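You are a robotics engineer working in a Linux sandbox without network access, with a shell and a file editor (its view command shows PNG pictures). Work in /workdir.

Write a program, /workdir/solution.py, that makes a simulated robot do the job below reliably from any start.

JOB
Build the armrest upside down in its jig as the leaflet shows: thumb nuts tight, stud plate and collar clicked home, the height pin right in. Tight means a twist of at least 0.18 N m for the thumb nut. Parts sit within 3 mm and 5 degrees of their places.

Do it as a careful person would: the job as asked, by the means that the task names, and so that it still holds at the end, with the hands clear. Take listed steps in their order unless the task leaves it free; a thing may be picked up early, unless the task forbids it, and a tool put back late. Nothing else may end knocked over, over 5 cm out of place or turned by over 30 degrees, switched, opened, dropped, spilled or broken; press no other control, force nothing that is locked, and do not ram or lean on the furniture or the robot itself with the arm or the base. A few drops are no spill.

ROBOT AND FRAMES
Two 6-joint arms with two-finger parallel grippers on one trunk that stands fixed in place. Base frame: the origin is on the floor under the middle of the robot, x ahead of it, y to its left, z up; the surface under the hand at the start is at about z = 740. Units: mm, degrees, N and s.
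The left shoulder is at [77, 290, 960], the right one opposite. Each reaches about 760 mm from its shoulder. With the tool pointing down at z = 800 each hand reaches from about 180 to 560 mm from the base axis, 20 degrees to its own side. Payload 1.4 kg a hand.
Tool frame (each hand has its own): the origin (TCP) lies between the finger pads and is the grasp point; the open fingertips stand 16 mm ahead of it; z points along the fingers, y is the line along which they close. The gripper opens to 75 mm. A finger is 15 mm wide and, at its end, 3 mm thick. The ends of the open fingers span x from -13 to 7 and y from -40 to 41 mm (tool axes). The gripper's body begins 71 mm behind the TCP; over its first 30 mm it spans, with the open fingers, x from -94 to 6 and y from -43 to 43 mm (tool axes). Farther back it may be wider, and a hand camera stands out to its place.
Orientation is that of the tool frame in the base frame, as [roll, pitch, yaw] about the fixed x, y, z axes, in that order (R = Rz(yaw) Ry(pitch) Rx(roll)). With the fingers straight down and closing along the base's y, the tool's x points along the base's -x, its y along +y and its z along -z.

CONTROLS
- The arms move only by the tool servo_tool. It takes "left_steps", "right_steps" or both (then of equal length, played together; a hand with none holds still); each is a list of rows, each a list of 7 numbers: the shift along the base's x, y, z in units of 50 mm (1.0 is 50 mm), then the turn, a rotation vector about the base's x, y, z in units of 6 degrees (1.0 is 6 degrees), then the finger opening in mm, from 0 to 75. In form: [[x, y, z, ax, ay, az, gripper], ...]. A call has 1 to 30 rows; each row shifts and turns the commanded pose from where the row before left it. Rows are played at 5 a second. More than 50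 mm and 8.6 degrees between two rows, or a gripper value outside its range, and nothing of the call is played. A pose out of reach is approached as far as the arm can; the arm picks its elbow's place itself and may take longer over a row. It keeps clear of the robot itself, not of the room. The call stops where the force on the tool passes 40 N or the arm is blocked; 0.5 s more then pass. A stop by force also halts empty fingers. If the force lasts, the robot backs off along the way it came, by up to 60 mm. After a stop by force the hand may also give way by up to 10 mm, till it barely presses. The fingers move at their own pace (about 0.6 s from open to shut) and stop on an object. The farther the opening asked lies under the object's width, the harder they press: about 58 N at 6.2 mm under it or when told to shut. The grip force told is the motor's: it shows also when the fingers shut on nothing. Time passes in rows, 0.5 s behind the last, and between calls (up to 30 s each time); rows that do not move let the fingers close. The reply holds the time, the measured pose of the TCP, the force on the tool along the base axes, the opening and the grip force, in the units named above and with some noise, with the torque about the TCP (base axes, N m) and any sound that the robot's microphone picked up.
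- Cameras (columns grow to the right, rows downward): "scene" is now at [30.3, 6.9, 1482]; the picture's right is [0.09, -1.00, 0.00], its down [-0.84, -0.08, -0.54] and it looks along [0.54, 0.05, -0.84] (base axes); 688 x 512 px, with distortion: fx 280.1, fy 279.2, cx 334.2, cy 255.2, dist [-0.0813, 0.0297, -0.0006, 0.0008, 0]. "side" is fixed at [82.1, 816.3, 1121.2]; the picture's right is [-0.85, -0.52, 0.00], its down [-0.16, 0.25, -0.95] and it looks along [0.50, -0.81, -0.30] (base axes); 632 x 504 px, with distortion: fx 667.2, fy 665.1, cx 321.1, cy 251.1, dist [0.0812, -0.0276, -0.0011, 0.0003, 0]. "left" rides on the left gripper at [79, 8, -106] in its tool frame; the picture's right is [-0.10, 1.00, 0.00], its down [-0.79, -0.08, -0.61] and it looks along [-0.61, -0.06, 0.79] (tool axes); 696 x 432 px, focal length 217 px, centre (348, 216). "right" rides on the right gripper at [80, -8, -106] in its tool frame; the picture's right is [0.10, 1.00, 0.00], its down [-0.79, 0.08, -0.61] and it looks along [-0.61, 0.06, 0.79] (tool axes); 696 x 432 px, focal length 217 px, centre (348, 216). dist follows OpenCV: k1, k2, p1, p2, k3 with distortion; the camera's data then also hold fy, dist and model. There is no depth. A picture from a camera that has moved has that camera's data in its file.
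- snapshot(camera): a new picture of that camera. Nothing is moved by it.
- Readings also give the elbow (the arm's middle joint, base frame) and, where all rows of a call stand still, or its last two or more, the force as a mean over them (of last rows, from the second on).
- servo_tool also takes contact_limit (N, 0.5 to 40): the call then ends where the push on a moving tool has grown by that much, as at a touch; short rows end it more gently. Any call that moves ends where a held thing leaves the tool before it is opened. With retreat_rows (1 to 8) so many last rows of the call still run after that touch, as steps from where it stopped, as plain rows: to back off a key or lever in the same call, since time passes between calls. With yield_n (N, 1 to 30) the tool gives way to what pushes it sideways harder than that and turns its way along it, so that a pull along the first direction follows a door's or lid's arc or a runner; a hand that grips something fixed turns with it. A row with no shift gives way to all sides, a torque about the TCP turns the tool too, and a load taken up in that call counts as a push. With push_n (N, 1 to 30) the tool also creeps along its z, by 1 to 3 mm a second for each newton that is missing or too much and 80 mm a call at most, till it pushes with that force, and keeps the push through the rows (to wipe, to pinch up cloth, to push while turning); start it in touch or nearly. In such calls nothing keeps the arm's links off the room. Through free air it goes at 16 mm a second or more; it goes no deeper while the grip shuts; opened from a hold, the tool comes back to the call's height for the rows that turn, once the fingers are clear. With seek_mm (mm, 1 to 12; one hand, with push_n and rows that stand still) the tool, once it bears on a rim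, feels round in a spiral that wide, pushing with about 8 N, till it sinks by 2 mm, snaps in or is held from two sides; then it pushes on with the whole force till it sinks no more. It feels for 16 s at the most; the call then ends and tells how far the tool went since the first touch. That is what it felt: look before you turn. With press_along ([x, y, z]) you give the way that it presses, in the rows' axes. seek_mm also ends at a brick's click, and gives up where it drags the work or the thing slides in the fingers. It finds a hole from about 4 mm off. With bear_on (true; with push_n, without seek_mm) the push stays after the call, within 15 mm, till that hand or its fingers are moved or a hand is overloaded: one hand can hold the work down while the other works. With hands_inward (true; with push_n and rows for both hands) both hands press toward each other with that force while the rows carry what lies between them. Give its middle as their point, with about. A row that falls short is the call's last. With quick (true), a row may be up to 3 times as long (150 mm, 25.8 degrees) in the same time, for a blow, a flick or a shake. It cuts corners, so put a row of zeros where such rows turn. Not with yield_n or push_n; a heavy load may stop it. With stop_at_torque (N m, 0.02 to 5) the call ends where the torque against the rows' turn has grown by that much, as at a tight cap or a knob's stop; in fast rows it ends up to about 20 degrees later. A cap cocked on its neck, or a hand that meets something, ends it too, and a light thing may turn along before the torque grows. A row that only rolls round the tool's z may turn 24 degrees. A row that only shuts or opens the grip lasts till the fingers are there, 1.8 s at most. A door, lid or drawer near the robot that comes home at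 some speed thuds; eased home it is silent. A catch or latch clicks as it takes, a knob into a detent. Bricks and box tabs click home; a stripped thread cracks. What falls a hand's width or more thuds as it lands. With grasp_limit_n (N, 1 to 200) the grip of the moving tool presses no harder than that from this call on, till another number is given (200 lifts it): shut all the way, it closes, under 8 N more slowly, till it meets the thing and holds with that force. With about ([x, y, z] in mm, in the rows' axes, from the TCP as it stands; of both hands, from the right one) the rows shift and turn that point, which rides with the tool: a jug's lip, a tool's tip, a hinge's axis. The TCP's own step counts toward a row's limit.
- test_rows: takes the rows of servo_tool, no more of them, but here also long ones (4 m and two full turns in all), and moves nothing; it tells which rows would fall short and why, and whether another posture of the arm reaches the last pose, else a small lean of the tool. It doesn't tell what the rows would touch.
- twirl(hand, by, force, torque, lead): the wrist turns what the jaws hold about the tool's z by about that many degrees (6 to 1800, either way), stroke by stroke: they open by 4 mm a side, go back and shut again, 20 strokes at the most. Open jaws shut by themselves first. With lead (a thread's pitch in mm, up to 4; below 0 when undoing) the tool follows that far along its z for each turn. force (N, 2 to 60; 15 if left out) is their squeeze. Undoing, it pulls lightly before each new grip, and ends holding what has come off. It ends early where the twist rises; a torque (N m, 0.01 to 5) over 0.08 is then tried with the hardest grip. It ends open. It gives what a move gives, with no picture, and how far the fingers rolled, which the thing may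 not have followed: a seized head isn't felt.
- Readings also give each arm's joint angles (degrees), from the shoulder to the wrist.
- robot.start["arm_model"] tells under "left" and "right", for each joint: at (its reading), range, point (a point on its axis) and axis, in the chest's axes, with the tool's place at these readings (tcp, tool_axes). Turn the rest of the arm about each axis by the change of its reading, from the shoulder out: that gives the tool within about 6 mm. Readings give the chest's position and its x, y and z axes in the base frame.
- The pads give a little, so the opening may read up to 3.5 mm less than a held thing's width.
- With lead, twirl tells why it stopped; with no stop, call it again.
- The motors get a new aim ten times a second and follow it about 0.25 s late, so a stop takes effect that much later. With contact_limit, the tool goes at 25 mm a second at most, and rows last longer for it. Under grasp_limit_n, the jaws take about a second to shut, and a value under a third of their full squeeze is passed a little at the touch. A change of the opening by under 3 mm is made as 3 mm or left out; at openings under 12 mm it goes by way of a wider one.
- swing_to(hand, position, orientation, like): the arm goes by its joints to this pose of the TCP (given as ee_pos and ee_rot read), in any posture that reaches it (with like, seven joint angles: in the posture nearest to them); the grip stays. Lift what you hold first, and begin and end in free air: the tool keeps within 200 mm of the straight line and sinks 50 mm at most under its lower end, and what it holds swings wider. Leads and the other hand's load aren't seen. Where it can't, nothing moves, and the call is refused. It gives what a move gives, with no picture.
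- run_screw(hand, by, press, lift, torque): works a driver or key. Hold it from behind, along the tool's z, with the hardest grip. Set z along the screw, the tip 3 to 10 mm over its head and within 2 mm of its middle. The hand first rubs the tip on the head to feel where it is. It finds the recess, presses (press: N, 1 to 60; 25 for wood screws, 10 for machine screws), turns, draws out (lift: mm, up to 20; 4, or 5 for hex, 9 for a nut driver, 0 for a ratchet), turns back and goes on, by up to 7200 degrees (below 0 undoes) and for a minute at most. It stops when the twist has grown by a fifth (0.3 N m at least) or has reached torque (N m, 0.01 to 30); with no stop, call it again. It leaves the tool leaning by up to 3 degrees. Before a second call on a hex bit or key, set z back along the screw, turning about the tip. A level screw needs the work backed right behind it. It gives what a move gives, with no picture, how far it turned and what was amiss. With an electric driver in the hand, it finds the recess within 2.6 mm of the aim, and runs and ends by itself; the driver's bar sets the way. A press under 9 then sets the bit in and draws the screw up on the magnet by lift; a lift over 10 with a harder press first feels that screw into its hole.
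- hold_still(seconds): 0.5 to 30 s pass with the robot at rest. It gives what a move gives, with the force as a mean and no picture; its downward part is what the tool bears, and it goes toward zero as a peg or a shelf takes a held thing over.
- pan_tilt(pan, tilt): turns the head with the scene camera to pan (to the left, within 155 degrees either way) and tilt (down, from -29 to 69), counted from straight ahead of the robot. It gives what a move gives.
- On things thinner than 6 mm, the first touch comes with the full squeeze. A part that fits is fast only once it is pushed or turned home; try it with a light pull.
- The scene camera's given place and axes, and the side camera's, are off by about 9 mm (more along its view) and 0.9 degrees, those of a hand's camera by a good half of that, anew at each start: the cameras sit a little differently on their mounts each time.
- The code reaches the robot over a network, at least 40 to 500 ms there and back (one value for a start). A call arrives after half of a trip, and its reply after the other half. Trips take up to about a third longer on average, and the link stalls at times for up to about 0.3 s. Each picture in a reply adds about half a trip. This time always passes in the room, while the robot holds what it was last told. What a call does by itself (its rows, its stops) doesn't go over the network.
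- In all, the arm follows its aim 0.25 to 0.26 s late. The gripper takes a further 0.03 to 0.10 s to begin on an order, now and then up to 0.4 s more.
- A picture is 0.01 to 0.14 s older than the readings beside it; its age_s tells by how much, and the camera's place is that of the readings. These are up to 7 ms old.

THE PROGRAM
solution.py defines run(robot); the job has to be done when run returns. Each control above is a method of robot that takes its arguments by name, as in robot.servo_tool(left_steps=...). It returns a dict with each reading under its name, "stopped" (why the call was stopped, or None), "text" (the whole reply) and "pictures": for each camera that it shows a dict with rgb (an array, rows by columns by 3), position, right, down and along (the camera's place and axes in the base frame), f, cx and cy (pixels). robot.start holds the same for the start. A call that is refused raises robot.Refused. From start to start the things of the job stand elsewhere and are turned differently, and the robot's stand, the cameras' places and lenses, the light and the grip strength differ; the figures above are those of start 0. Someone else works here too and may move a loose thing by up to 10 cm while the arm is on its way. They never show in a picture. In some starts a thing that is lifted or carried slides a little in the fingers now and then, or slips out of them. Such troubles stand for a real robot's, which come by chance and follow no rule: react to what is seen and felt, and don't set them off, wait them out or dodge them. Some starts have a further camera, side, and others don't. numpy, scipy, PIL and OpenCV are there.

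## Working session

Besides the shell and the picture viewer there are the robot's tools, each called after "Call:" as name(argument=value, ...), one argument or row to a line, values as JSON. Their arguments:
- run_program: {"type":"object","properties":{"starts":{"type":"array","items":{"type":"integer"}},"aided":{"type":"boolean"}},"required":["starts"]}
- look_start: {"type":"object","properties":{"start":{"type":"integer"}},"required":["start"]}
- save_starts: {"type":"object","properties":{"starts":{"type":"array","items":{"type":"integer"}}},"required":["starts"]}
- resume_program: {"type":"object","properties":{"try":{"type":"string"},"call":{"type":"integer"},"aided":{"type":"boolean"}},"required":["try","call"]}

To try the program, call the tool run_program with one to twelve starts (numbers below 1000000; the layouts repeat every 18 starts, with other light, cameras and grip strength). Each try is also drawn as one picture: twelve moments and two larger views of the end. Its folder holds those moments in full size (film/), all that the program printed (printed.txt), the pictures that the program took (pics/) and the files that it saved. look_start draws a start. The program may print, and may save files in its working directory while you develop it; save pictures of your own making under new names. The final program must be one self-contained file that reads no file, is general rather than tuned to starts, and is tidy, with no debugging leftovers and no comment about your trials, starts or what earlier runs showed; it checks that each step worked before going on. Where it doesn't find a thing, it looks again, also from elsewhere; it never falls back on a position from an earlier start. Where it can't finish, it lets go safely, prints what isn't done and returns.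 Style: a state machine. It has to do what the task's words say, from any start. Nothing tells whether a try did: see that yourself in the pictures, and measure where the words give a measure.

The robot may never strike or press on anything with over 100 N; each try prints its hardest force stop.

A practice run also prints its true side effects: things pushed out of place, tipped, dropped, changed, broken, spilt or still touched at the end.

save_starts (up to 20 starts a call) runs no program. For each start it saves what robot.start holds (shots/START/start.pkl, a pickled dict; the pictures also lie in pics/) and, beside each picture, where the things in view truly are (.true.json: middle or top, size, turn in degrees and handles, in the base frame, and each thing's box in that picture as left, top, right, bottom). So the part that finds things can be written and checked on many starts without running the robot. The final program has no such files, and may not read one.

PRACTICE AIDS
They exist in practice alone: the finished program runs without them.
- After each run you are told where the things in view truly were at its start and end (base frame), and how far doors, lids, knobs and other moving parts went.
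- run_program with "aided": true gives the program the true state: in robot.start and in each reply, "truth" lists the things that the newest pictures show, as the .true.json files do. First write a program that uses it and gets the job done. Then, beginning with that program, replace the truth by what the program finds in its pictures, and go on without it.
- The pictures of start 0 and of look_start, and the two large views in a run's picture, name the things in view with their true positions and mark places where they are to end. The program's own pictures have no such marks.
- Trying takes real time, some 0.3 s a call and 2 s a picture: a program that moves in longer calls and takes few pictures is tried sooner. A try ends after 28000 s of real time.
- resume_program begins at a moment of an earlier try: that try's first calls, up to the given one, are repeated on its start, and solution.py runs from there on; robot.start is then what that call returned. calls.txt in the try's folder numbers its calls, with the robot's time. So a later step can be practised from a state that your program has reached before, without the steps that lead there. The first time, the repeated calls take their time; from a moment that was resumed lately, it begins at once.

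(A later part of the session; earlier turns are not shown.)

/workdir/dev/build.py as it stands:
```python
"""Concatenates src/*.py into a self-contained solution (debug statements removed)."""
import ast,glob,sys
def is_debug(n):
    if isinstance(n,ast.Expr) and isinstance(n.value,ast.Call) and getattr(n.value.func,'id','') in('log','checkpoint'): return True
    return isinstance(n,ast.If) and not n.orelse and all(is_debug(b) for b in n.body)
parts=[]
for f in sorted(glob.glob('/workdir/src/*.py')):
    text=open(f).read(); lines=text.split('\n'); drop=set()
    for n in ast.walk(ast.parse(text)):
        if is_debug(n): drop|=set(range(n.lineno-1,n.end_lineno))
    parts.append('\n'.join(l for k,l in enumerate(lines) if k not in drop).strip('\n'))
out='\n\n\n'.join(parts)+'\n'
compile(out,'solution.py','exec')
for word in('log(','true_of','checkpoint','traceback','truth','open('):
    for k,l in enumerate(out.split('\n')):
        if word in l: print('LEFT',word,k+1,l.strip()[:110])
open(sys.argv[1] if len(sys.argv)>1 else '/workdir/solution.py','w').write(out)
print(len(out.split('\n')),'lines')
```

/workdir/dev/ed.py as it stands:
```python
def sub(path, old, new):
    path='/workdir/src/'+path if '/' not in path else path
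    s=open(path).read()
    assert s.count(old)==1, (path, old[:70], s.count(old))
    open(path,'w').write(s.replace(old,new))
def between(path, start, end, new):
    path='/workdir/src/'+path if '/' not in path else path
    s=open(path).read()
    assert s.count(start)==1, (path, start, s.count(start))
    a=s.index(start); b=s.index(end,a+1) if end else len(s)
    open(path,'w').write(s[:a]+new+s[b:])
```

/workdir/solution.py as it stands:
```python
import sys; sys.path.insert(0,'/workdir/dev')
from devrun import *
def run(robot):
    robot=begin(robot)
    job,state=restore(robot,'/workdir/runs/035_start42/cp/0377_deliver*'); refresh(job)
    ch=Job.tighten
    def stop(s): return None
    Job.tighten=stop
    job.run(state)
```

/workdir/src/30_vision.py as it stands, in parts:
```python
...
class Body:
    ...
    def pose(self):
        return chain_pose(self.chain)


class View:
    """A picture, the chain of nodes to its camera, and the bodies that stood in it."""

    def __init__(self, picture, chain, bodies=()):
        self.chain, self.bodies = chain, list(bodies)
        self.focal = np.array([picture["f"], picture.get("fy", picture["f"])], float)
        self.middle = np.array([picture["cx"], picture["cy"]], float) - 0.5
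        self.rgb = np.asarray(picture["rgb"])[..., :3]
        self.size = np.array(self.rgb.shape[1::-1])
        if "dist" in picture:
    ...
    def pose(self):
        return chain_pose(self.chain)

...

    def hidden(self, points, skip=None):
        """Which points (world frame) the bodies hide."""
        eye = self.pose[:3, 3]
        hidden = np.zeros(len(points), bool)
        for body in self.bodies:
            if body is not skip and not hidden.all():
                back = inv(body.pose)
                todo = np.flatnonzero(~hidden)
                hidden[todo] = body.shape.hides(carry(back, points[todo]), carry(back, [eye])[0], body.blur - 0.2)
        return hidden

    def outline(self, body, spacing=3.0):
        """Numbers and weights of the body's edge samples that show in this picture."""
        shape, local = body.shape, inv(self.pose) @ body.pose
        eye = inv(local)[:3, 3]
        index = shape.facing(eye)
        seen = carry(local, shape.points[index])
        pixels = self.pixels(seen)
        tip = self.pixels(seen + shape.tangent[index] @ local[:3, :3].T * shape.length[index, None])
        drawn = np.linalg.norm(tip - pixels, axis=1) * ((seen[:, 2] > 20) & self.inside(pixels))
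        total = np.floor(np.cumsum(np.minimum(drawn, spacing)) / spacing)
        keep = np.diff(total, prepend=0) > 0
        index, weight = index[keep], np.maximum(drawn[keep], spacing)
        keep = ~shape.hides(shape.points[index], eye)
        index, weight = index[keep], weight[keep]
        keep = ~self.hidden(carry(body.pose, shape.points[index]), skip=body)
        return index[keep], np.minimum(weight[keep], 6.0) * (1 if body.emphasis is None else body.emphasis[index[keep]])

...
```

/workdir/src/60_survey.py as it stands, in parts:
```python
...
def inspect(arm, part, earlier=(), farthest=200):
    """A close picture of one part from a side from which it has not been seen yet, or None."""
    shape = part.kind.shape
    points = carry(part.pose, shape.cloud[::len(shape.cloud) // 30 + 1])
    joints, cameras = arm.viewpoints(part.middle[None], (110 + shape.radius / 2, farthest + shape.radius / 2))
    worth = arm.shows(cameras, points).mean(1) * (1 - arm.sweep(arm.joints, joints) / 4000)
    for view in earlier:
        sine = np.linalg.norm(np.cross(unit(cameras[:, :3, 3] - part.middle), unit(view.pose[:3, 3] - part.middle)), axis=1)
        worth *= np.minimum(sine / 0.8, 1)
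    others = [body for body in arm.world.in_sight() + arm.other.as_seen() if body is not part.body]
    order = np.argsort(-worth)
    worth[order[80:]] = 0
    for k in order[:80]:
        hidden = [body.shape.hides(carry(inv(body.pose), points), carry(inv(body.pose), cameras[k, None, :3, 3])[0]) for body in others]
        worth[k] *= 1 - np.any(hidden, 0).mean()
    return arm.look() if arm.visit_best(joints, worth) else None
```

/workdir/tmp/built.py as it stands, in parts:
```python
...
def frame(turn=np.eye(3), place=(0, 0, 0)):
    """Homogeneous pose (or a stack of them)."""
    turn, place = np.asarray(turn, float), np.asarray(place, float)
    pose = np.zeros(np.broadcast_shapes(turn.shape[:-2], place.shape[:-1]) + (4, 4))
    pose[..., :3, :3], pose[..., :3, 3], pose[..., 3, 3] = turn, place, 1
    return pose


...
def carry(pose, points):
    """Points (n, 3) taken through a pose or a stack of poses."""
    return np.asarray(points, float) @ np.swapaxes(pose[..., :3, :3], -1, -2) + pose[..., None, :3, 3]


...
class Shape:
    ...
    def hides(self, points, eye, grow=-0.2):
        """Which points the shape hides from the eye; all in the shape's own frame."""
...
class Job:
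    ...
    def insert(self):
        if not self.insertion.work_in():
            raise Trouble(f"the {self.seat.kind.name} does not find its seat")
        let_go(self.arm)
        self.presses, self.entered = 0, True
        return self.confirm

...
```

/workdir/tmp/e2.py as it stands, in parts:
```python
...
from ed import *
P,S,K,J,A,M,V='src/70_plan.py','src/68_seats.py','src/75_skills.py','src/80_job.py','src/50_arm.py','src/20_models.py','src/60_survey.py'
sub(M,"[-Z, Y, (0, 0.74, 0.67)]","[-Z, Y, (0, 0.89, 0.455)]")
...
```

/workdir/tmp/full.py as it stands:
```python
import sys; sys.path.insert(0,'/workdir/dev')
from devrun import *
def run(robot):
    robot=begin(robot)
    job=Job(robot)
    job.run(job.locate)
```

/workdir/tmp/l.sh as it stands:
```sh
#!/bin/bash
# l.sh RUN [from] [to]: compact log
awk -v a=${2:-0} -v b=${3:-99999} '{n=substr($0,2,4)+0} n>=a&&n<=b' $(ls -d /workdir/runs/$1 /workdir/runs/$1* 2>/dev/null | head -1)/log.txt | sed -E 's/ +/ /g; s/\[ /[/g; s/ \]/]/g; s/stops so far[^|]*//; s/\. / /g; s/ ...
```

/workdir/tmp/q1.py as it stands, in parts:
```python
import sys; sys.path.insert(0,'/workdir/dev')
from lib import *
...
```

```bash
cd /workdir && cat > tmp/e1.py <<'EOF'
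import sys; sys.path.insert(0,'/workdir/dev')
from ed import *
sub('60_survey.py','''        hidden = [body.shape.hides(carry(inv(body.pose), points), carry(inv(body.pose), cameras[k, None, :3, 3])[0]) for body in others]
        worth[k] *= 1 - np.any(hidden, 0).mean()
''','''        worth[k] *= 1 - hidden_by(others, points, cameras[k, :3, 3]).mean()
''')
sub('60_survey.py','''    worth[order[80:]] = 0
    for k in order[:80]:''','''    worth[order[120:]] = 0
    for k in order[:120]:''')
between('30_vision.py','    def hidden(self, points, skip=None):','    def outline(self','')
sub('30_vision.py','''        keep = ~self.hidden(carry(body.pose, shape.points[index]), skip=body)
''','''        others = [other for other in self.bodies if other is not body]
        keep = ~hidden_by(others, carry(body.pose, shape.points[index]), self.pose[:3, 3])
''')
sub('30_vision.py','''class View:
''','''def hidden_by(bodies, points, eye):
    """Which points some bodies hide from an eye, all in the world's frame."""
    hidden = np.zeros(len(points), bool)
    for body in bodies:
        if not hidden.all():
            back, todo = inv(body.pose), np.flatnonzero(~hidden)
            hidden[todo] = body.shape.hides(carry(back, points[todo]), carry(back, [eye])[0], body.blur - 0.2)
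    return hidden


class View:
''')
EOF
cat dev/ed.py; grep -n "\.hidden(" src/*.py dev/*.py tmp/*.py
```

```text
def sub(path, old, new):
    path='/workdir/src/'+path if '/' not in path else path
    s=open(path).read()
    assert s.count(old)==1, (path, old[:70], s.count(old))
    open(path,'w').write(s.replace(old,new))
def between(path, start, end, new):
    path='/workdir/src/'+path if '/' not in path else path
    s=open(path).read()
    assert s.count(start)==1, (path, start, s.count(start))
    a=s.index(start); b=s.index(end,a+1) if end else len(s)
    open(path,'w').write(s[:a]+new+s[b:])
src/30_vision.py:126:        keep = ~self.hidden(carry(body.pose, shape.points[index]), skip=body)
tmp/built.py:748:        keep = ~self.hidden(carry(body.pose, shape.points[index]), skip=body)
tmp/e1.py:11:sub('30_vision.py','''        keep = ~self.hidden(carry(body.pose, shape.points[index]), skip=body)
```

```bash
cd /workdir && python tmp/e1.py && python dev/build.py tmp/built.py && ls runs/035_start35 | head -20 && head -c 1500 runs/035_start35/calls.txt && ls runs/035_start35/pics | head -5 && ls runs/035_start35/pics | wc -l
```

```text
LEFT log( 1011 return np.log(np.asarray(rgb, np.float32) + 4)
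3161 lines
calls.txt
cp
film
film.png
log.txt
pics
printed.txt
raw.txt
solution.py
views
1 4.4 s servo_tool
2 5.5 s servo_tool
3 5.7 s snapshot
4 7.5 s servo_tool
5 8.7 s servo_tool
6 8.9 s snapshot
7 10.6 s servo_tool
8 11.7 s servo_tool
9 11.9 s snapshot
10 13.2 s servo_tool
11 14.3 s servo_tool
12 14.6 s snapshot
13 15.9 s servo_tool
14 17.1 s servo_tool
15 17.4 s snapshot
16 19.2 s servo_tool
17 19.4 s snapshot
18 22.4 s servo_tool
19 22.6 s snapshot
20 24.9 s servo_tool
21 25.1 s snapshot
22 28.6 s servo_tool
23 28.9 s snapshot
24 33.9 s servo_tool
25 34.2 s snapshot
26 37.3 s servo_tool
27 37.5 s snapshot
28 42.1 s servo_tool
29 42.4 s snapshot
30 48.9 s servo_tool
31 49.0 s snapshot
32 54.7 s servo_tool
33 55.0 s snapshot
34 60.2 s servo_tool
35 60.5 s snapshot
36 64.1 s servo_tool
37 64.3 s snapshot
38 66.6 s servo_tool
39 66.8 s snapshot
40 71.0 s servo_tool
41 71.4 s snapshot
42 73.9 s servo_tool
43 74.2 s snapshot
44 79.5 s servo_tool
45 79.7 s snapshot
46 86.8 s servo_tool
47 88.1 s servo_tool
48 88.3 s snapshot
49 91.8 s servo_tool
50 92.0 s snapshot
51 99.1 s servo_tool
52 100.3 s servo_tool
53 100.5 s snapshot
54 131.1 s servo_tool
55 132.1 s servo_tool
56 135.8 s servo_tool
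57 136.1 s snapshot
58 137.6 s servo_tool
59 137.9 s snapshot
60 140.8 s servo_tool
61 141.0 s snapshot
62 143.0 s servo_tool
63 143.2 s snapshot
64 145.0 s servo_tool
65 145.2 s snapshot
66 147.2 s servo_tool
67 147.4 s snapshot
68 150.4 s servo_tool
69 150.6 s snapshot
70 153.6 s servo_tool
71 156.4 s servo_tool
72 156.6 s snapshot
73 159.5 s servo_tool
74 159.7 s snapshot
75000_left.json
000_left.png
000_right.json
000_right.png
000_scene.json
550
```

```bash
cd /workdir && cp tmp/full.py solution.py && rm -rf runs/0[0-2][0-9]_start*/pics runs/0[0-2][0-9]_start*/film 2>/dev/null
```

```text
(no output)
```

Call:
run_program(
  starts=[19,21,22,25,27,28],
  aided=true,
)

```text
start 19: the program ran to its end; ended at 617 s after 298 calls; force stops 4, the hardest at 44 N; side effects: none; picture: runs/037_start19/film.png
truly, at the start (base frame, mm): arm pad middle [629.0, 59.0, 753.0], turned 93.0 degrees; glide strip middle [608.0, 325.0, 760.0], turned -91.0 degrees; arm column middle [533.0, 331.0, 796.0], turned -91.0 degrees; spacer middle [471.0, -146.0, 752.0], turned -44.0 degrees; slide liner middle [517.0, -199.0, 768.0], turned 23.0 degrees; spacer middle [518.0, -133.0, 752.0], turned -50.0 degrees; slide liner middle [616.0, -153.0, 768.0], turned -43.0 degrees; seat bracket middle [609.0, -336.0, 767.0], turned 115.0 degrees; height pin middle [593.0, -225.0, 770.0], turned -90.0 degrees; stud plate middle [417.0, 316.0, 767.0], turned -76.0 degrees; thumb nut middle [413.0, -265.0, 760.0], turned -90.0 degrees; thumb nut middle [413.0, -325.0, 760.0], turned -90.0 degrees; column collar middle [491.0, -288.0, 759.0], turned 70.0 degrees
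truly, at the end (base frame, mm): arm pad middle [508.0, 50.0, 772.0], turned 91.0 degrees; glide strip middle [608.0, 325.0, 760.0], turned -91.0 degrees; arm column middle [533.0, 331.0, 796.0], turned -91.0 degrees; spacer middle [471.0, -146.0, 752.0], turned -44.0 degrees; slide liner middle [517.0, -199.0, 768.0], turned 23.0 degrees; spacer middle [518.0, -133.0, 752.0], turned -50.0 degrees; slide liner middle [616.0, -153.0, 768.0], turned -43.0 degrees; seat bracket middle [609.0, -336.0, 767.0], turned 115.0 degrees; height pin middle [593.0, -225.0, 770.0], turned -90.0 degrees; stud plate middle [499.0, 50.0, 802.0], turned 91.0 degrees; thumb nut middle [413.0, -265.0, 760.0], turned -90.0 degrees; thumb nut middle [413.0, -325.0, 760.0], turned -90.0 degrees; column collar middle [491.0, -288.0, 759.0], turned 70.0 degrees; height lever middle [413.0, 645.0, 771.0], turned 180.0 degrees; spring guide middle [543.0, 550.0, 756.0], turned -90.0 degrees; tilt spring middle [543.0, 630.0, 768.0], turned -90.0 degrees
the arm pad is not where it was
the arm pad is in its place
the stud plate has slipped out of the fingers
the left hand was stopped: stopped in row 11 (left hand): the force on the tool passed its limit at 42 N (the readings are from after the stop); the commanded pose is now the measured one
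the left hand was stopped: stopped in row 9 (left hand): the force on the tool passed its limit at 44 N (the readings are from after the stop); the commanded pose is now the measured one
the left hand was stopped: stopped in row 10 (left hand): the force on the tool passed its limit at 42 N (the readings are from after the stop); the commanded pose is now the measured one
the left hand was stopped: stopped in row 5 (left hand): the force on the tool passed its limit at 43 N (the readings are from after the stop); the commanded pose is now the measured one
not done: stud plate, glide strip, arm column, spacer, spacer, thumb nut, thumb nut, slide liner, slide liner, column collar, seat bracket, height pin

start 21: the program ran to its end; ended at 2111 s after 1217 calls; force stops 0; side effects: none; picture: runs/037_start21/film.png
truly, at the start (base frame, mm): arm pad middle [677.0, 9.0, 753.0], turned -88.0 degrees; glide strip middle [608.0, 325.0, 760.0], turned -91.0 degrees; arm column middle [521.0, 357.0, 796.0], turned -64.0 degrees; spacer middle [440.0, -158.0, 752.0], turned -173.0 degrees; slide liner middle [504.0, -153.0, 768.0], turned -110.0 degrees; spacer middle [487.0, -202.0, 752.0], turned -1.0 degrees; slide liner middle [580.0, -165.0, 768.0], turned -43.0 degrees; seat bracket middle [608.0, -360.0, 751.0], turned -7.0 degrees; height pin middle [593.0, -225.0, 770.0], turned -90.0 degrees; stud plate middle [428.0, 325.0, 772.0], turned -90.0 degrees; thumb nut middle [413.0, -265.0, 760.0], turned -90.0 degrees; thumb nut middle [441.0, -315.0, 760.0], turned -58.0 degrees; column collar middle [502.0, -269.0, 759.0], turned -92.0 degrees
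truly, at the end (base frame, mm): arm pad middle [508.0, 50.0, 765.0], turned -90.0 degrees; glide strip middle [507.0, 50.0, 792.0], turned 90.0 degrees; arm column middle [507.0, 51.0, 844.0], turned -90.0 degrees; spacer middle [508.0, 117.0, 806.0], turned -157.0 degrees; slide liner middle [508.0, 37.0, 882.0], turned -90.0 degrees; spacer middle [508.0, -15.0, 806.0], turned -10.0 degrees; slide liner middle [508.0, 65.0, 882.0], turned 90.0 degrees; seat bracket middle [547.0, 51.0, 869.0], turned -90.0 degrees; height pin middle [502.0, 51.0, 837.0], turned -90.0 degrees; stud plate middle [508.0, 50.0, 796.0], turned -90.0 degrees; thumb nut middle [508.0, 116.0, 822.0], turned -107.0 degrees; thumb nut middle [508.0, -16.0, 822.0], turned 44.0 degrees; column collar middle [507.0, 51.0, 895.0], turned -90.0 degrees; lever paddle middle [473.0, 624.0, 768.0], turned 90.0 degrees; spring guide middle [543.0, 550.0, 756.0], turned -90.0 degrees; tilt spring middle [543.0, 630.0, 768.0], turned -90.0 degrees
the arm pad is in its place
the stud plate is in its place
the glide strip has shifted in the fingers
the glide strip is in its place
the arm column is in its place
the spacer is in its place
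the spacer is in its place
the thumb nut takes a twist of 0.40 N m
the thumb nut is in its place
the thumb nut is not where it was
the thumb nut takes a twist of 0.47 N m
the thumb nut is in its place
the slide liner is in its place
the slide liner is in its place
the column collar is in its place
the seat bracket has shifted in the fingers
the seat bracket is in its place
the height pin is in its place
the armrest is built

start 22: the program ran to its end; ended at 2348 s after 1125 calls; force stops 0; side effects: none; picture: runs/037_start22/film.png
truly, at the start (base frame, mm): arm pad middle [298.0, -51.0, 753.0], turned -80.0 degrees; glide strip middle [608.0, 225.0, 760.0], turned -91.0 degrees; arm column middle [531.0, 223.0, 796.0], turned -95.0 degrees; spacer middle [628.0, -260.0, 752.0], turned -39.0 degrees; slide liner middle [576.0, -260.0, 768.0], turned 30.0 degrees; spacer middle [528.0, -237.0, 752.0], turned 166.0 degrees; slide liner middle [496.0, -290.0, 768.0], turned -119.0 degrees; seat bracket middle [577.0, -438.0, 751.0], turned 134.0 degrees; height pin middle [593.0, -325.0, 770.0], turned -90.0 degrees; stud plate middle [422.0, 226.0, 767.0], turned 116.0 degrees; thumb nut middle [413.0, -365.0, 760.0], turned -90.0 degrees; thumb nut middle [413.0, -425.0, 760.0], turned -90.0 degrees; column collar middle [504.0, -377.0, 759.0], turned -95.0 degrees
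truly, at the end (base frame, mm): arm pad middle [508.0, -49.0, 765.0], turned -90.0 degrees; glide strip middle [509.0, -50.0, 792.0], turned -91.0 degrees; arm column middle [509.0, -50.0, 844.0], turned -91.0 degrees; spacer middle [507.0, -115.0, 806.0], turned 24.0 degrees; slide liner middle [509.0, -64.0, 882.0], turned -91.0 degrees; spacer middle [509.0, 17.0, 806.0], turned 141.0 degrees; slide liner middle [509.0, -35.0, 882.0], turned 90.0 degrees; seat bracket middle [549.0, -49.0, 869.0], turned -90.0 degrees; height pin middle [503.0, -49.0, 837.0], turned -90.0 degrees; stud plate middle [508.0, -49.0, 796.0], turned -91.0 degrees; thumb nut middle [509.0, 17.0, 822.0], turned 63.0 degrees; thumb nut middle [507.0, -115.0, 822.0], turned 88.0 degrees; column collar middle [509.0, -50.0, 895.0], turned -90.0 degrees; height lever middle [413.0, 545.0, 771.0], turned 180.0 degrees; lever paddle middle [473.0, 524.0, 768.0], turned 90.0 degrees; spring guide middle [543.0, 450.0, 756.0], turned -90.0 degrees
the arm pad is in its place
the stud plate has shifted in the fingers
the stud plate has shifted in the fingers
the stud plate is in its place
the glide strip is in its place
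the arm column is in its place
the spacer is in its place
the spacer is in its place
the thumb nut takes a twist of 0.47 N m
the thumb nut is in its place
the thumb nut takes a twist of 0.48 N m
the thumb nut is in its place
the slide liner is in its place
the slide liner is in its place
the column collar is in its place
the seat bracket is in its place
the height pin is in its place
the armrest is built

start 25: the program ran to its end; ended at 3164 s after 1180 calls; force stops 0; side effects: none; picture: runs/037_start25/film.png
truly, at the start (base frame, mm): arm pad middle [335.0, -56.0, 753.0], turned 71.0 degrees; glide strip middle [608.0, 225.0, 760.0], turned -91.0 degrees; arm column middle [522.0, 225.0, 796.0], turned -92.0 degrees; spacer middle [664.0, -282.0, 749.0], turned -108.0 degrees; slide liner middle [414.0, -281.0, 768.0], turned -132.0 degrees; spacer middle [572.0, -245.0, 752.0], turned -29.0 degrees; slide liner middle [585.0, -373.0, 768.0], turned -86.0 degrees; seat bracket middle [684.0, -482.0, 767.0], turned 57.0 degrees; height pin middle [593.0, -325.0, 770.0], turned -90.0 degrees; stud plate middle [459.0, 214.0, 767.0], turned 86.0 degrees; thumb nut middle [478.0, -267.0, 760.0], turned 48.0 degrees; thumb nut middle [422.0, -392.0, 760.0], turned 82.0 degrees; column collar middle [488.0, -376.0, 759.0], turned -66.0 degrees
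truly, at the end (base frame, mm): arm pad middle [508.0, -49.0, 765.0], turned 90.0 degrees; glide strip middle [509.0, -49.0, 792.0], turned -90.0 degrees; arm column middle [509.0, -50.0, 844.0], turned -90.0 degrees; spacer middle [508.0, -116.0, 806.0], turned -113.0 degrees; slide liner middle [509.0, -36.0, 882.0], turned 90.0 degrees; spacer middle [509.0, 16.0, 806.0], turned 13.0 degrees; slide liner middle [508.0, -64.0, 882.0], turned -90.0 degrees; seat bracket middle [682.0, -484.0, 767.0], turned 56.0 degrees; height pin middle [593.0, -325.0, 770.0], turned -90.0 degrees; stud plate middle [508.0, -49.0, 796.0], turned -90.0 degrees; thumb nut middle [508.0, -115.0, 822.0], turned -165.0 degrees; thumb nut middle [508.0, 17.0, 822.0], turned 87.0 degrees; column collar middle [509.0, -50.0, 895.0], turned -90.0 degrees; height lever middle [413.0, 545.0, 771.0], turned 180.0 degrees; lever paddle middle [473.0, 524.0, 768.0], turned 90.0 degrees; spring guide middle [543.0, 450.0, 756.0], turned -90.0 degrees
the arm pad is in its place
the stud plate is not where it was
the stud plate is in its place
the glide strip is in its place
the arm column is in its place
the spacer is in its place
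the spacer has slipped out of the fingers
the spacer is in its place
the thumb nut takes a twist of 0.41 N m
the thumb nut is in its place
the thumb nut takes a twist of 0.47 N m
the thumb nut is in its place
the slide liner is in its place
the slide liner is in its place
the column collar is in its place
the seat bracket is not where it was
the seat bracket is not where it was
not done: seat bracket, height pin

start 27: the program ran to its end; ended at 2116 s after 1201 calls; force stops 0; side effects: none; picture: runs/037_start27/film.png
truly, at the start (base frame, mm): arm pad middle [619.0, 51.0, 753.0], turned 81.0 degrees; glide strip middle [608.0, 325.0, 760.0], turned -91.0 degrees; arm column middle [534.0, 327.0, 796.0], turned 94.0 degrees; spacer middle [518.0, -216.0, 752.0], turned -177.0 degrees; slide liner middle [467.0, -225.0, 768.0], turned -166.0 degrees; spacer middle [496.0, -163.0, 752.0], turned 153.0 degrees; slide liner middle [548.0, -138.0, 768.0], turned -159.0 degrees; seat bracket middle [627.0, -351.0, 751.0], turned -151.0 degrees; height pin middle [593.0, -225.0, 770.0], turned -90.0 degrees; stud plate middle [462.0, 324.0, 772.0], turned -98.0 degrees; thumb nut middle [423.0, -256.0, 759.0], turned -171.0 degrees; thumb nut middle [413.0, -325.0, 760.0], turned -90.0 degrees; column collar middle [501.0, -303.0, 759.0], turned -85.0 degrees
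truly, at the end (base frame, mm): arm pad middle [508.0, 50.0, 765.0], turned 90.0 degrees; glide strip middle [508.0, 50.0, 792.0], turned -90.0 degrees; arm column middle [507.0, 50.0, 844.0], turned 90.0 degrees; spacer middle [507.0, -15.0, 806.0], turned 167.0 degrees; slide liner middle [508.0, 64.0, 882.0], turned 90.0 degrees; spacer middle [507.0, 117.0, 806.0], turned 157.0 degrees; slide liner middle [508.0, 36.0, 882.0], turned -90.0 degrees; seat bracket middle [547.0, 50.0, 869.0], turned -90.0 degrees; height pin middle [502.0, 50.0, 837.0], turned -90.0 degrees; stud plate middle [508.0, 50.0, 796.0], turned 90.0 degrees; thumb nut middle [508.0, 116.0, 822.0], turned 82.0 degrees; thumb nut middle [507.0, -16.0, 822.0], turned 166.0 degrees; column collar middle [507.0, 50.0, 895.0], turned -90.0 degrees; height lever middle [413.0, 645.0, 771.0], turned 180.0 degrees; spring guide middle [543.0, 550.0, 756.0], turned -90.0 degrees; tilt spring middle [543.0, 630.0, 768.0], turned -90.0 degrees
the arm pad is not where it was
the arm pad has shifted in the fingers
the arm pad has shifted in the fingers
the arm pad has slipped out of the fingers
the arm pad is in its place
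the stud plate is in its place
the glide strip is in its place
the arm column is in its place
the spacer is in its place
the spacer is in its place
the thumb nut takes a twist of 0.52 N m
the thumb nut is in its place
the thumb nut takes a twist of 0.45 N m
the thumb nut is in its place
the slide liner is in its place
the slide liner is in its place
the column collar is in its place
the seat bracket is in its place
the height pin is in its place
the armrest is built

start 28: the program ran to its end; ended at 2710 s after 1503 calls; force stops 0; side effects: none; picture: runs/037_start28/film.png
truly, at the start (base frame, mm): arm pad middle [611.0, -77.0, 753.0], turned -88.0 degrees; glide strip middle [608.0, 225.0, 760.0], turned -91.0 degrees; arm column middle [515.0, 226.0, 796.0], turned -84.0 degrees; spacer middle [446.0, -267.0, 752.0], turned 154.0 degrees; slide liner middle [509.0, -279.0, 768.0], turned 42.0 degrees; spacer middle [595.0, -406.0, 752.0], turned 125.0 degrees; slide liner middle [439.0, -317.0, 768.0], turned 16.0 degrees; seat bracket middle [668.0, -329.0, 767.0], turned 168.0 degrees; height pin middle [585.0, -326.0, 770.0], turned -89.0 degrees; stud plate middle [443.0, 224.0, 772.0], turned -89.0 degrees; thumb nut middle [413.0, -365.0, 760.0], turned -90.0 degrees; thumb nut middle [346.0, -460.0, 753.0], turned -134.0 degrees; column collar middle [485.0, -405.0, 759.0], turned -95.0 degrees
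truly, at the end (base frame, mm): arm pad middle [508.0, -49.0, 765.0], turned -90.0 degrees; glide strip middle [508.0, -50.0, 792.0], turned -90.0 degrees; arm column middle [508.0, -50.0, 844.0], turned 90.0 degrees; spacer middle [508.0, 17.0, 806.0], turned -153.0 degrees; slide liner middle [508.0, -64.0, 882.0], turned -90.0 degrees; spacer middle [508.0, -115.0, 806.0], turned -170.0 degrees; slide liner middle [508.0, -36.0, 882.0], turned 90.0 degrees; seat bracket middle [548.0, -50.0, 869.0], turned -90.0 degrees; height pin middle [502.0, -50.0, 837.0], turned -89.0 degrees; stud plate middle [508.0, -49.0, 796.0], turned -90.0 degrees; thumb nut middle [508.0, 17.0, 822.0], turned 81.0 degrees; thumb nut middle [508.0, -115.0, 822.0], turned 153.0 degrees; column collar middle [508.0, -50.0, 895.0], turned 90.0 degrees; height lever middle [413.0, 545.0, 771.0], turned 180.0 degrees; lever paddle middle [473.0, 524.0, 768.0], turned 90.0 degrees; spring guide middle [543.0, 450.0, 756.0], turned -90.0 degrees
the arm pad is in its place
the stud plate has shifted in the fingers
the stud plate is in its place
the glide strip has shifted in the fingers
the glide strip does not find its seat
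the left arm does not reach that far
the glide strip has shifted in the fingers
the glide strip is in its place
the arm column does not find its seat
the arm column is in its place
the spacer is in its place
the spacer is in its place
the thumb nut takes a twist of 0.56 N m
the thumb nut is in its place
the thumb nut takes a twist of 0.39 N m
the thumb nut is in its place
the slide liner is in its place
the slide liner is in its place
the column collar is in its place
the seat bracket is in its place
the height pin is in its place
the armrest is built
```

```bash
cd /workdir; cat tmp/s.sh tmp/k.sh; tmp/s.sh 037_start19 50 300 | cut -c1-230
```

```text
#!/bin/bash
# s.sh RUN from to : only decisions
/workdir/tmp/l.sh $1 ${2:-0} ${3:-99999} | grep -E "${4:-TROUBLE|take |lay |laid|pick cost|blocker|drag|find |SLIP|confirm [a-z ]* [0-9]|FAILED|support|stopped|out of reach|touch}" | grep -v "== STATE" | cut -c1-${W:-170}
#!/bin/bash
# k.sh RUN [from] [to] [pattern to drop]: log without looks/shares/plain servo lines
/workdir/tmp/l.sh $1 ${2:-0} ${3:-99999} | grep -vE "${4:-look (left|right)|shares|servo [lr] [0-9]+ \[[^]]*\] g [0-9.]+ -> .*[0-9] *$}"
[54 103 12] find arm column 32.3 [24.87 281.36 8.19 -0.16 -0.08 89.39]
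[54 103 14] find arm pad 40.6 [121.09 9.8 0.36 -0.58 0.22 -87.52]
[54 103 17] find stud plate 32.0 [-67.73 272.35 27.22 -62.17 -79.82 79.56]
[54 103 19] find glide strip 31.1 [100.23 274.9 16.31 -0.81 -0.82 89]
[54 103 20] find thumb nut 13.2 [-95.17 -375.24 8 -0.04 -0 -155.38]
[54 103 22] find thumb nut 13.4 [-95.11 -315 8.11 0.04 0.07 127.11]
[54 103 23] find height pin 11.7 [109.85 -274.48 30.89 126.19 -4.83 -123.74]
[54 103 25] find slide liner 18.3 [98.28 -193.3 8.03 -0.21 -0.1 -42.67]
[54 103 27] find slide liner 17.7 [-3.73 -253.94 8.04 -0.12 -0.16 23.54]
[54 103 28] find column collar 23.3 [-16.4 -337.8 8.24 0.15 -0.03 69.67]
[54 103 36] find seat bracket 21.8 [123.55 -460.98 27.33 -59.05 75.18 58.46]
[54 103 36] find spacer 15.6 [-37.02 -195.18 7.86 -0.03 0.01 12.22]
[54 103 37] find spacer 12.8 [9.59 -182.54 7.9 -0.01 -0.05 19.4]
[54 103 41] pick cost 4.19201203395474
[55 138 41] take arm pad grasp [-40.17 -1.45 28.32 -167.43 1.71 -40.98] skew 7.709574382284071
[58 142 41] support arm pad 1652 0.26
[58 142 41] TROUBLE the arm pad is not where it was 
[73 175 45] find arm pad 40.6 [135.4 36.9 0.16 0.34 0.27 92.06]
[73 175 48] pick cost 5.139745099199103
[74 184 48] take arm pad grasp [35.52 2.11 29.92 1.51 -156.45 14.21] skew 10.248667054237636
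[92 208 49] SLIP 1.6072745160351845 [0.42 -0.3 -1.15 0.2 -0.61 1.05]
[107 241 51] confirm arm pad 0.75 [-0.37 -0.76 -1.68 -0.07 -0.17 0.22] [([508.0, 50.0, 765.0], 90.0, 0)]
[107 241 58] pick cost 14.255610244283288
[107 241 58] take stud plate grasp [0.02 -12.62 8.44 -94.97 -5.59 2.19] skew 5.489399121514639
[120 266 59] lay 13.30178762851167 [-235 240 13.77 -21.88 -60.1 128.89]
[131 279 60] laid 0.76 [-234.98 240.42 0.02 0.02 0 140.96] [([274.0, 292.0, 764.0], -39.0, 0)]
[131 279 60] pick cost 2.9646535162413405
[131 279 60] take stud plate grasp [-3.76 -0 26.34 -177.27 -0 -31.26] skew 0
[159 329 63] SLIP 1.262017679283713 [-1.04 0.04 0.37 0.19 1.81 0.03]
[163 335 63] confirm stud plate 0.91 [0.12 -0.29 3.47 -0.36 -0.24 0.19] [([509.0, 49.0, 797.0], 90.0, 0)]
[165 340 64] confirm stud plate 0.78 [-0.13 -0.36 3.04 -0.14 -0.8 0.14] [([509.0, 49.0, 797.0], 90.0, 0)]
[165 340 65] pick cost 3.4687187296534012
[165 340 65] take stud plate grasp [-1.91 0 26.83 0 170 0] skew 0
[177 358 66] servo l 5 [0.11 -0.39 26.02 -0.02 -0.12 -0.03] g 0.0 -> [512 36.2 827.9] F [-4.8 2.8 0.4] T [-0.01 -0.04 0.01] gap 0.0 42.5 stopped in row 5 (left hand): the
[177 358 66] TROUBLE the stud plate has slipped out of the fingers 
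[194 397 71] find stud plate 0 None
[234 497 85] find stud plate 7.0 [25.91 -1.65 27.12 -76.87 -69.04 66.16]
[234 497 92] pick cost 16.54697103398375
[235 513 92] take stud plate grasp [-2.73 -27.99 9.21 22.65 -119.43 -108.51] skew 5.441984402724357
[248 528 93] support stud plate 415 0.44
[250 532 93] support stud plate 416 0.44
[251 535 93] servo l 11 [-13.33 -3.93 -1.46 -1.31 2.32 -1.14] g 24.0 -> [538.7 42.2 811.7] F [2.8 3.1 5.8] T [0.27 0.25 -0.39] gap 23.5 0.1 | stopped in row 11 (left hand
[251 535 93] TROUBLE the left hand was stopped: stopped in row 11 (left hand): the force on the tool passed its limit at 42 N (the readings are from after the stop); the 
[252 535 93] LOOK left FAILED
[252 535 101] pick cost 16.075261554524687
[252 535 101] take stud plate grasp [1.17 -26.98 7.58 29.28 -107.81 -111.79] skew 2.1217929954689483
[263 553 101] support stud plate 375 0.47
[265 556 102] support stud plate 366 0.45
[266 559 102] servo l 10 [0.53 0.48 -13.21 1.86 -0.02 0.65] g 26.0 -> [518.9 39.4 820.6] F [0.2 2.9 5.6] T [0.22 0.19 -0.37] gap 26.4 0.0 | stopped in row 9 (left hand): 
[266 559 102] TROUBLE the left hand was stopped: stopped in row 9 (left hand): the force on the tool passed its limit at 44 N (the readings are from after the stop); the 
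[267 559 109] pick cost 16.162762872062185
[267 559 109] take stud plate grasp [3.21 -26.78 6.08 25.22 -104.9 -121.53] skew 8.205733004688023
[279 578 110] LOOK left FAILED
[280 581 110] servo l 10 [0.07 -1.71 -6.04 0.83 0.06 0.44] g 36.0 -> [522.3 44.3 818.4] F [-0.1 4.8 10.4] T [0.46 0.37 -0.51] gap 36.4 0.0 | stopped in row 10 (left hand)
[280 581 110] TROUBLE the left hand was stopped: stopped in row 10 (left hand): the force on the tool passed its limit at 42 N (the readings are from after the stop); the
[281 581 117] pick cost 16.45735957788891
[281 581 117] take stud plate grasp [-7.12 -27.64 8.6 -93.06 -2.15 4.14] skew 3.350913878627003
[288 600 118] LOOK left FAILED
[291 603 118] support stud plate 523 0.39
[293 606 118] support stud plate 526 0.4
[295 609 119] support stud plate 533 0.4
[296 612 119] servo l 10 [0.71 -0.97 -9.32 -1.16 -0.7 0.11] g 26.0 -> [526 31.4 818.5] F [-1.7 -1.6 15.6] T [0.13 0.38 0] gap 26.2 0.0 | stopped in row 5 (left hand): the
[296 612 119] TROUBLE the left hand was stopped: stopped in row 5 (left hand): the force on the tool passed its limit at 43 N (the readings are from after the stop); the 
[297 612 119] LOOK left FAILED
```

View /workdir/runs/037_start19/film.png

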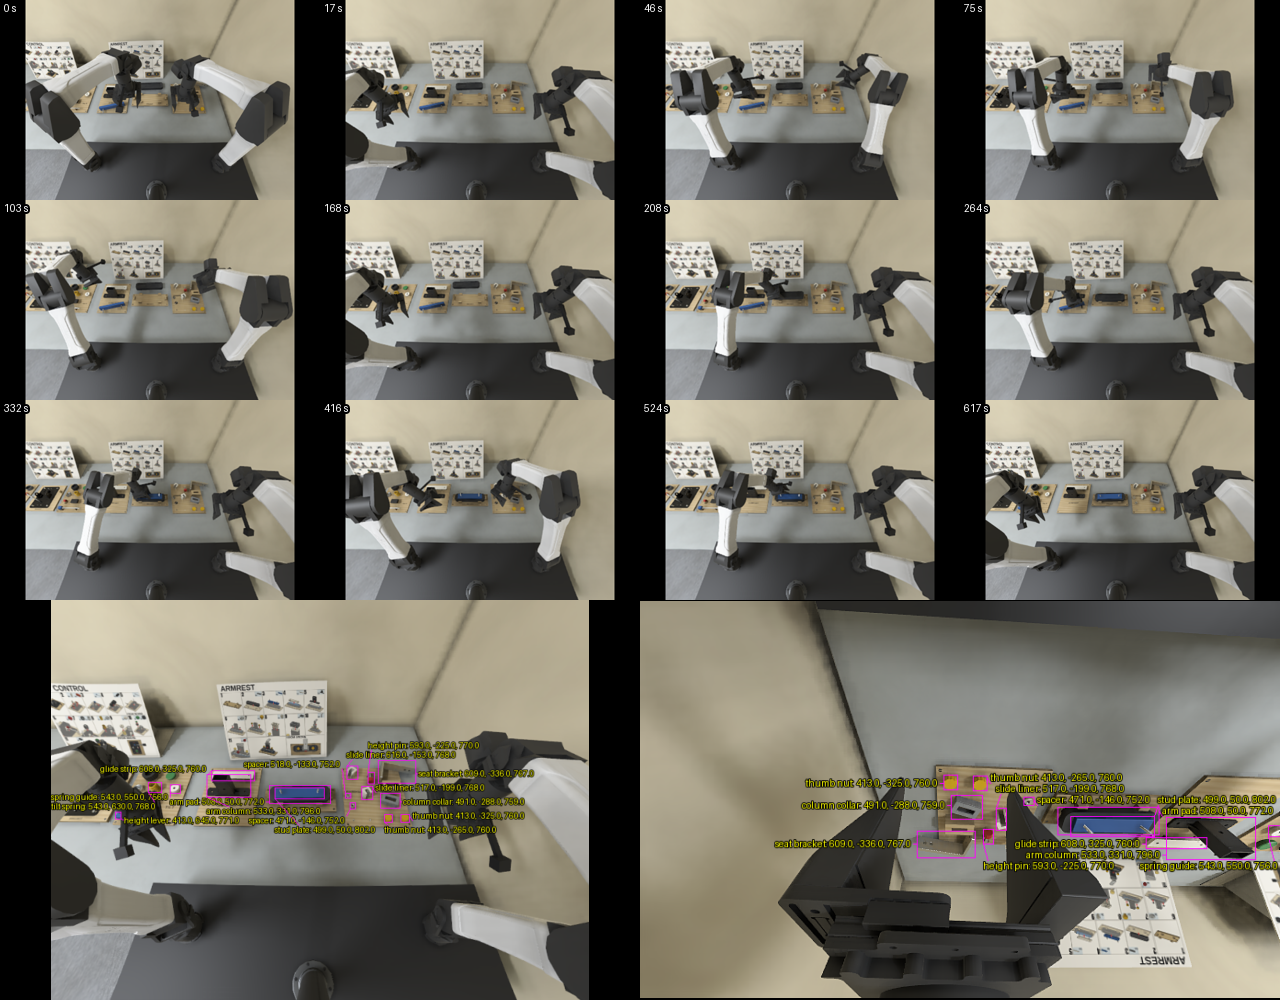

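```bash
cd /workdir && W=260 tmp/k.sh 037_start19 92 166 | cut -c1-260; cat src/68_seats.py
```

```text
[92 208 49] SLIP 1.6072745160351845 [0.42 -0.3 -1.15 0.2 -0.61 1.05]
[92 208 49] steer [0.51 5.89 -0.79] [0.81 -1.69 -1.08]
[92 208 49] == STATE insert arm pad
[96 221 50] both 0.81 1281 0.18 [1.53 0.12 0.32 0.18 -1.5 0.19]
[96 221 50] both 0.75 1259 0.16 [3.24 -0.11 -0.11 -0.52 -1.23 0.18]
[96 221 50] both 0.76 1183 0.2 [8.99 0.14 -1 0.06 -0.48 0.22]
[96 221 50] both 0.69 1261 0.17 [2.91 -0.03 -0.08 -0.31 -1.34 0.2]
[99 227 50] steer [0.23 -0.81 0.48] [0.08 0.12 0.22]
[101 231 50] lack [-1.04 0.78 9.75 0.51 -0.13 0.15] [([506.0, 51.0, 781.0], 90.0, 4)]
[102 234 50] servo l 12 [0 0 0 0 0 0] g 0.0 {'push_n': 5.0} -> [502.3 77.6 785.3] F [-3.4 0.9 5.2] T [0.37 -0.03 0.07] gap 55.6 53.7 
[103 234 50] lack [-1.94 -0.84 -2.47 0.16 0.14 0.11] [([508.0, 50.0, 768.0], 91.0, 3)]
[104 237 50] servo l 8 [0 0 0 0 0 0] g 0.0 {'push_n': 1} -> [502.3 77.2 786.3] F [0.9 -0.4 2.5] T [0.21 -0.07 0.02] gap 55.6 53.6 
[106 241 51] == STATE confirm arm pad
[107 241 51] confirm arm pad 0.75 [-0.37 -0.76 -1.68 -0.07 -0.17 0.22] [([508.0, 50.0, 765.0], 90.0, 0)]
[107 241 51] == STATE choose arm pad
[107 241 58] == STATE pick stud plate
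[107 241 58] pick cost 14.255610244283288
[107 241 58] take stud plate grasp [0.02 -12.62 8.44 -94.97 -5.59 2.19] skew 5.489399121514639
[107 241 58] reach stud plate left open 36.0 way [-0.05 0.03 1] 40.0
[110 255 58] steer [-0.47 -3.28 3.99] [0.31 0.09 0.21]
[112 257 58] steer [-0.19 0.18 0.82] [0.23 0.15 0.06]
[114 260 58] steer [-0.01 0.38 1.39] [-0.05 -0.05 0.5]
[116 262 59] at [0.15 0.3 -0.75]
[118 264 59] hold [0.3 0.78 0.96 5.46 0.43 1.96] bias [-0.01 0.08 0.01 0.01 -0 0.04] False
[120 266 59] == STATE deliver stud plate
[120 266 59] == STATE lay stud plate
[120 266 59] lay 13.30178762851167 [-235 240 13.77 -21.88 -60.1 128.89]
[123 270 59] steer [-1.41 -0.38 -0.38] [0.36 0.12 -0.37]
[126 273 60] steer [-0.71 -0.51 0.79] [0.42 0.05 -0.14]
[127 276 60] servo l 8 [0 0 0 0 0 0] g 0.0 {'push_n': 2} -> [272.5 289.3 756.8] F [2.2 1.1 -0.1] T [-0.01 -0.02 0.01] gap 15.5 60.1 
[131 279 60] laid 0.76 [-234.98 240.42 0.02 0.02 0 140.96] [([274.0, 292.0, 764.0], -39.0, 0)]
[131 279 60] == STATE choose stud plate
[131 279 60] == STATE pick stud plate
[131 279 60] pick cost 2.9646535162413405
[131 279 60] take stud plate grasp [-3.76 -0 26.34 -177.27 -0 -31.26] skew 0
[131 279 60] reach stud plate left open 56.0 way [0.13 -0.11 0.98] 40.0
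[134 284 61] steer [-2.45 -1.57 0.66] [0.41 0.41 0.34]
[136 285 61] steer [0.37 -0.14 0.47] [-0.2 -0.12 -0.2]
[138 289 61] steer [0.66 0.46 1.41] [-0.04 -0.11 -0.11]
[140 291 61] at [0.38 0.05 -0.35]
[142 292 61] hold [-0.04 0.13 -0.04 0.01 -0.11 0.15] bias [0.04 -0 -0.23 -0.05 -0.19 -0] False
[144 295 61] == STATE deliver stud plate
[146 301 62] steer [-2.77 3.38 1.83] [-0.29 -0.56 0.57]
[146 301 62] == STATE insert stud plate
[150 312 62] both 1.42 530 0.7 [-0.16 0.1 1.26 -0.05 -0.16 0.16]
[150 312 62] both 1.37 530 0.7 [-0.16 0.08 1.27 0.02 -0.15 0.21]
[150 312 62] both 1.35 530 0.7 [-0.17 0.1 1.26 -0.02 -0.16 0.17]
[150 312 62] both 1.3 527 0.69 [-0.16 0.14 1.25 -0.02 -0.17 0.12]
[150 312 62] SECOND [-0.16 0.1 1.26 -0.05 -0.16 0.16]
[153 318 62] steer [-0.2 -0.32 0.43] [-0.04 0.14 0.05]
[155 322 63] lack [-0.27 0.31 1.82 -0.02 -0.17 0.06] [([508.0, 50.0, 797.0], 90.0, 0)]
[156 325 63] servo l 9 [0 0 0 0 0 0] g 0.0 {'push_n': 5.0} -> [502 43 800.2] F [0.3 1.3 6.2] T [0.34 0.23 0.02] gap 37.2 59.8 
[157 325 63] lack [-0.68 0.09 1.67 0.05 0.04 0.21] [([508.0, 49.0, 797.0], 90.0, 0)]
[158 329 63] servo l 12 [0 0 0 0 0 0] g 0.0 {'push_n': 27.0} -> [501.4 43.1 794.7] F [-3.4 10.4 25.8] T [0.88 -0.29 0.23] gap 37.4 60.8 heard: snap
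[159 329 63] SLIP 1.262017679283713 [-1.04 0.04 0.37 0.19 1.81 0.03]
[159 329 63] lack [0.05 0.07 0.96 0.05 0.59 0.38] [([508.0, 50.0, 796.0], 90.0, 0)]
[160 332 63] servo l 8 [0 0 0 0 0 0] g 0.0 {'push_n': 1} -> [502.8 42 801.5] F [0.5 2 3.9] T [-0.27 -0.01 -0.03] gap 37.4 60.0 heard: pop
[162 335 63] == STATE confirm stud plate
[163 335 63] confirm stud plate 0.91 [0.12 -0.29 3.47 -0.36 -0.24 0.19] [([509.0, 49.0, 797.0], 90.0, 0)]
[165 340 64] confirm stud plate 0.78 [-0.13 -0.36 3.04 -0.14 -0.8 0.14] [([509.0, 49.0, 797.0], 90.0, 0)]
[165 340 64] == STATE choose stud plate
[165 340 65] == STATE pick stud plate
[165 340 65] pick cost 3.4687187296534012
[165 340 65] take stud plate grasp [-1.91 0 26.83 0 170 0] skew 0
[165 340 65] reach stud plate left open 56.0 way [-0 0.08 1] 40.0
# ---------------------------------------------------------------- where the parts belong

ACROSS = rot(Z, 90)


class Seat:
    """The place of one part in the armrest."""

    def __init__(self, kind, pose, mate, edges, shorts=(0,), out=Z, snap=0.0, roomy=0.0, play=2.6):
        self.kind, self.nominal, self.mate = kind, pose, mate
        self.edges, self.travel = edges, edges[0]  # mm short of its place at which the part may catch on something
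        self.snap = snap  # the last mm of the way, which take a firm push
        self.roomy = roomy  # mm along its own x to where it enters more easily
        self.play = play  # mm that it may seem to lack when it is home
        self.shorts = np.array(shorts, float)  # mm short of its place at which the fingers may let go
        self.way_out = np.asarray(out, float)
        self.part = None
        self.loose = kind is NUT
        self.on_column = bool(mate) and mate.kind is COLUMN

    @property
    def drift(self):
        """How far the part that this one mates with lies off its drawn place."""
        if not self.mate or not self.mate.part:
            return np.eye(4)
        return flattened(self.mate.kind.twin(self.mate.part.pose, self.mate.nominal) @ inv(self.mate.nominal))

    @property
    def pose(self):
        return self.drift @ self.nominal

    @property
    def out(self):
        return self.drift[:3, :3] @ self.way_out

    @property
    def root(self):
        """The pad's seat: all other parts move with the pad."""
        return self.mate.root if self.mate else self

    @property
    def guides(self):
        """The seated part whose place fixes this one."""
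        return [self.root.part] if self.mate else []

    def fill(self, part, views):
        """Takes a part as seated, level and at its drawn height, where the pictures show it within its play."""
        part.node.pose = self.kind.twin(self.pose, part.pose)
        part.node.cov = upright_spread(part.pose, 0.4, 0.02, 0.02, 0.5)
        Fit(views, [part.node]).settle()
        pose, chain = part.pose, [self.root.part.node] if self.mate else []
        chain.append(Node(inv(chain_pose(chain)) @ pose, upright_spread(pose, 0.5, 0.02, 0.02, 0.4)))
        self.part, part.body, part.seated = part, Body(self.kind.shape, chain), True

    def lack(self, pose):
        """How far the middle of a part at some pose stands short of this seat."""
        middles = carry(np.array([pose, self.pose]), [self.kind.shape.centre])[:, 0]
        return (middles[0] - middles[1]) @ self.out

    def holds(self, pose, lack):
        """Whether a part at some pose is in line with this seat and lacks no more than so much."""
        inside = along(self.out, -self.lack(pose), pose)
        distance, angle = apart(self.kind.twin(inside, self.pose) @ shift(*self.kind.shape.centre), self.pose @ shift(*self.kind.shape.centre))
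        return distance < 5 and angle < 8 and -3.5 < self.lack(pose) < lack

    @property
    def top(self):
        """The height at which the next part lies on this one."""
        return self.nominal[2, 3] + self.kind.shape.solids[0].points[:, 2].max()

    def ahead(self):
        """Poses from which the part is put in."""
        return along(self.out, self.travel + 12, self.pose) @ self.kind.symmetries

    def releases(self):
        """Poses at which the part may be let go, and what each costs."""
        poses = along(self.out, self.shorts, self.pose)[:, None] @ self.kind.symmetries
        return poses.reshape(-1, 4, 4), np.repeat((self.shorts - self.shorts[0]) / min(self.travel / 3, 15), len(self.kind.symmetries))


def armrest():
    """The seats in the order of the leaflet."""
    pad = Seat(PAD, frame(ACROSS, (0, 0, 12)), None, [16])
    plate = Seat(PLATE, frame(ACROSS, (0, 0, 32)), pad, [6], (0, 2), snap=2.5)
    strip = Seat(STRIP, frame(ACROSS, (0, 0, 48)), plate, [32], (0, 3, 6))
    column = Seat(COLUMN, frame(ACROSS, (0, 0, 56)), plate, [24])
    spacers = [Seat(SPACER, frame(ACROSS, (0, y, 62)), plate, [18], (0, 3, 6)) for y in (STUD, -STUD)]
    nuts = [Seat(NUT, frame(ACROSS, (0, y, 70)), plate, [10], (5.5,)) for y in (STUD, -STUD)]
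    liners = [Seat(LINER, frame(ACROSS, (0, 0.5, 121.4)), column, [30.6], (0, 4, 8), roomy=-2),
              Seat(LINER, frame(ACROSS.T, (0, -0.1, 121.4)), column, [40, 30.6], (0, 4, 8))]
    collar = Seat(COLLAR, frame(ACROSS, (0, 0, 143.3)), column, [18], snap=2.5)
    bracket = Seat(BRACKET, frame(ACROSS.T, (0, 0, 62)), column, [103.5], (0, 12, 24, 36, 48, 60))
    pin = Seat(PIN, frame(rot(Y, -90), (19.3, 0, 98)), column, [34, 26, 18, 11], (0, 5, 12), out=-X, play=1.1)
    return [pad, plate, strip, column] + spacers + nuts + liners + [collar, bracket, pin]
```

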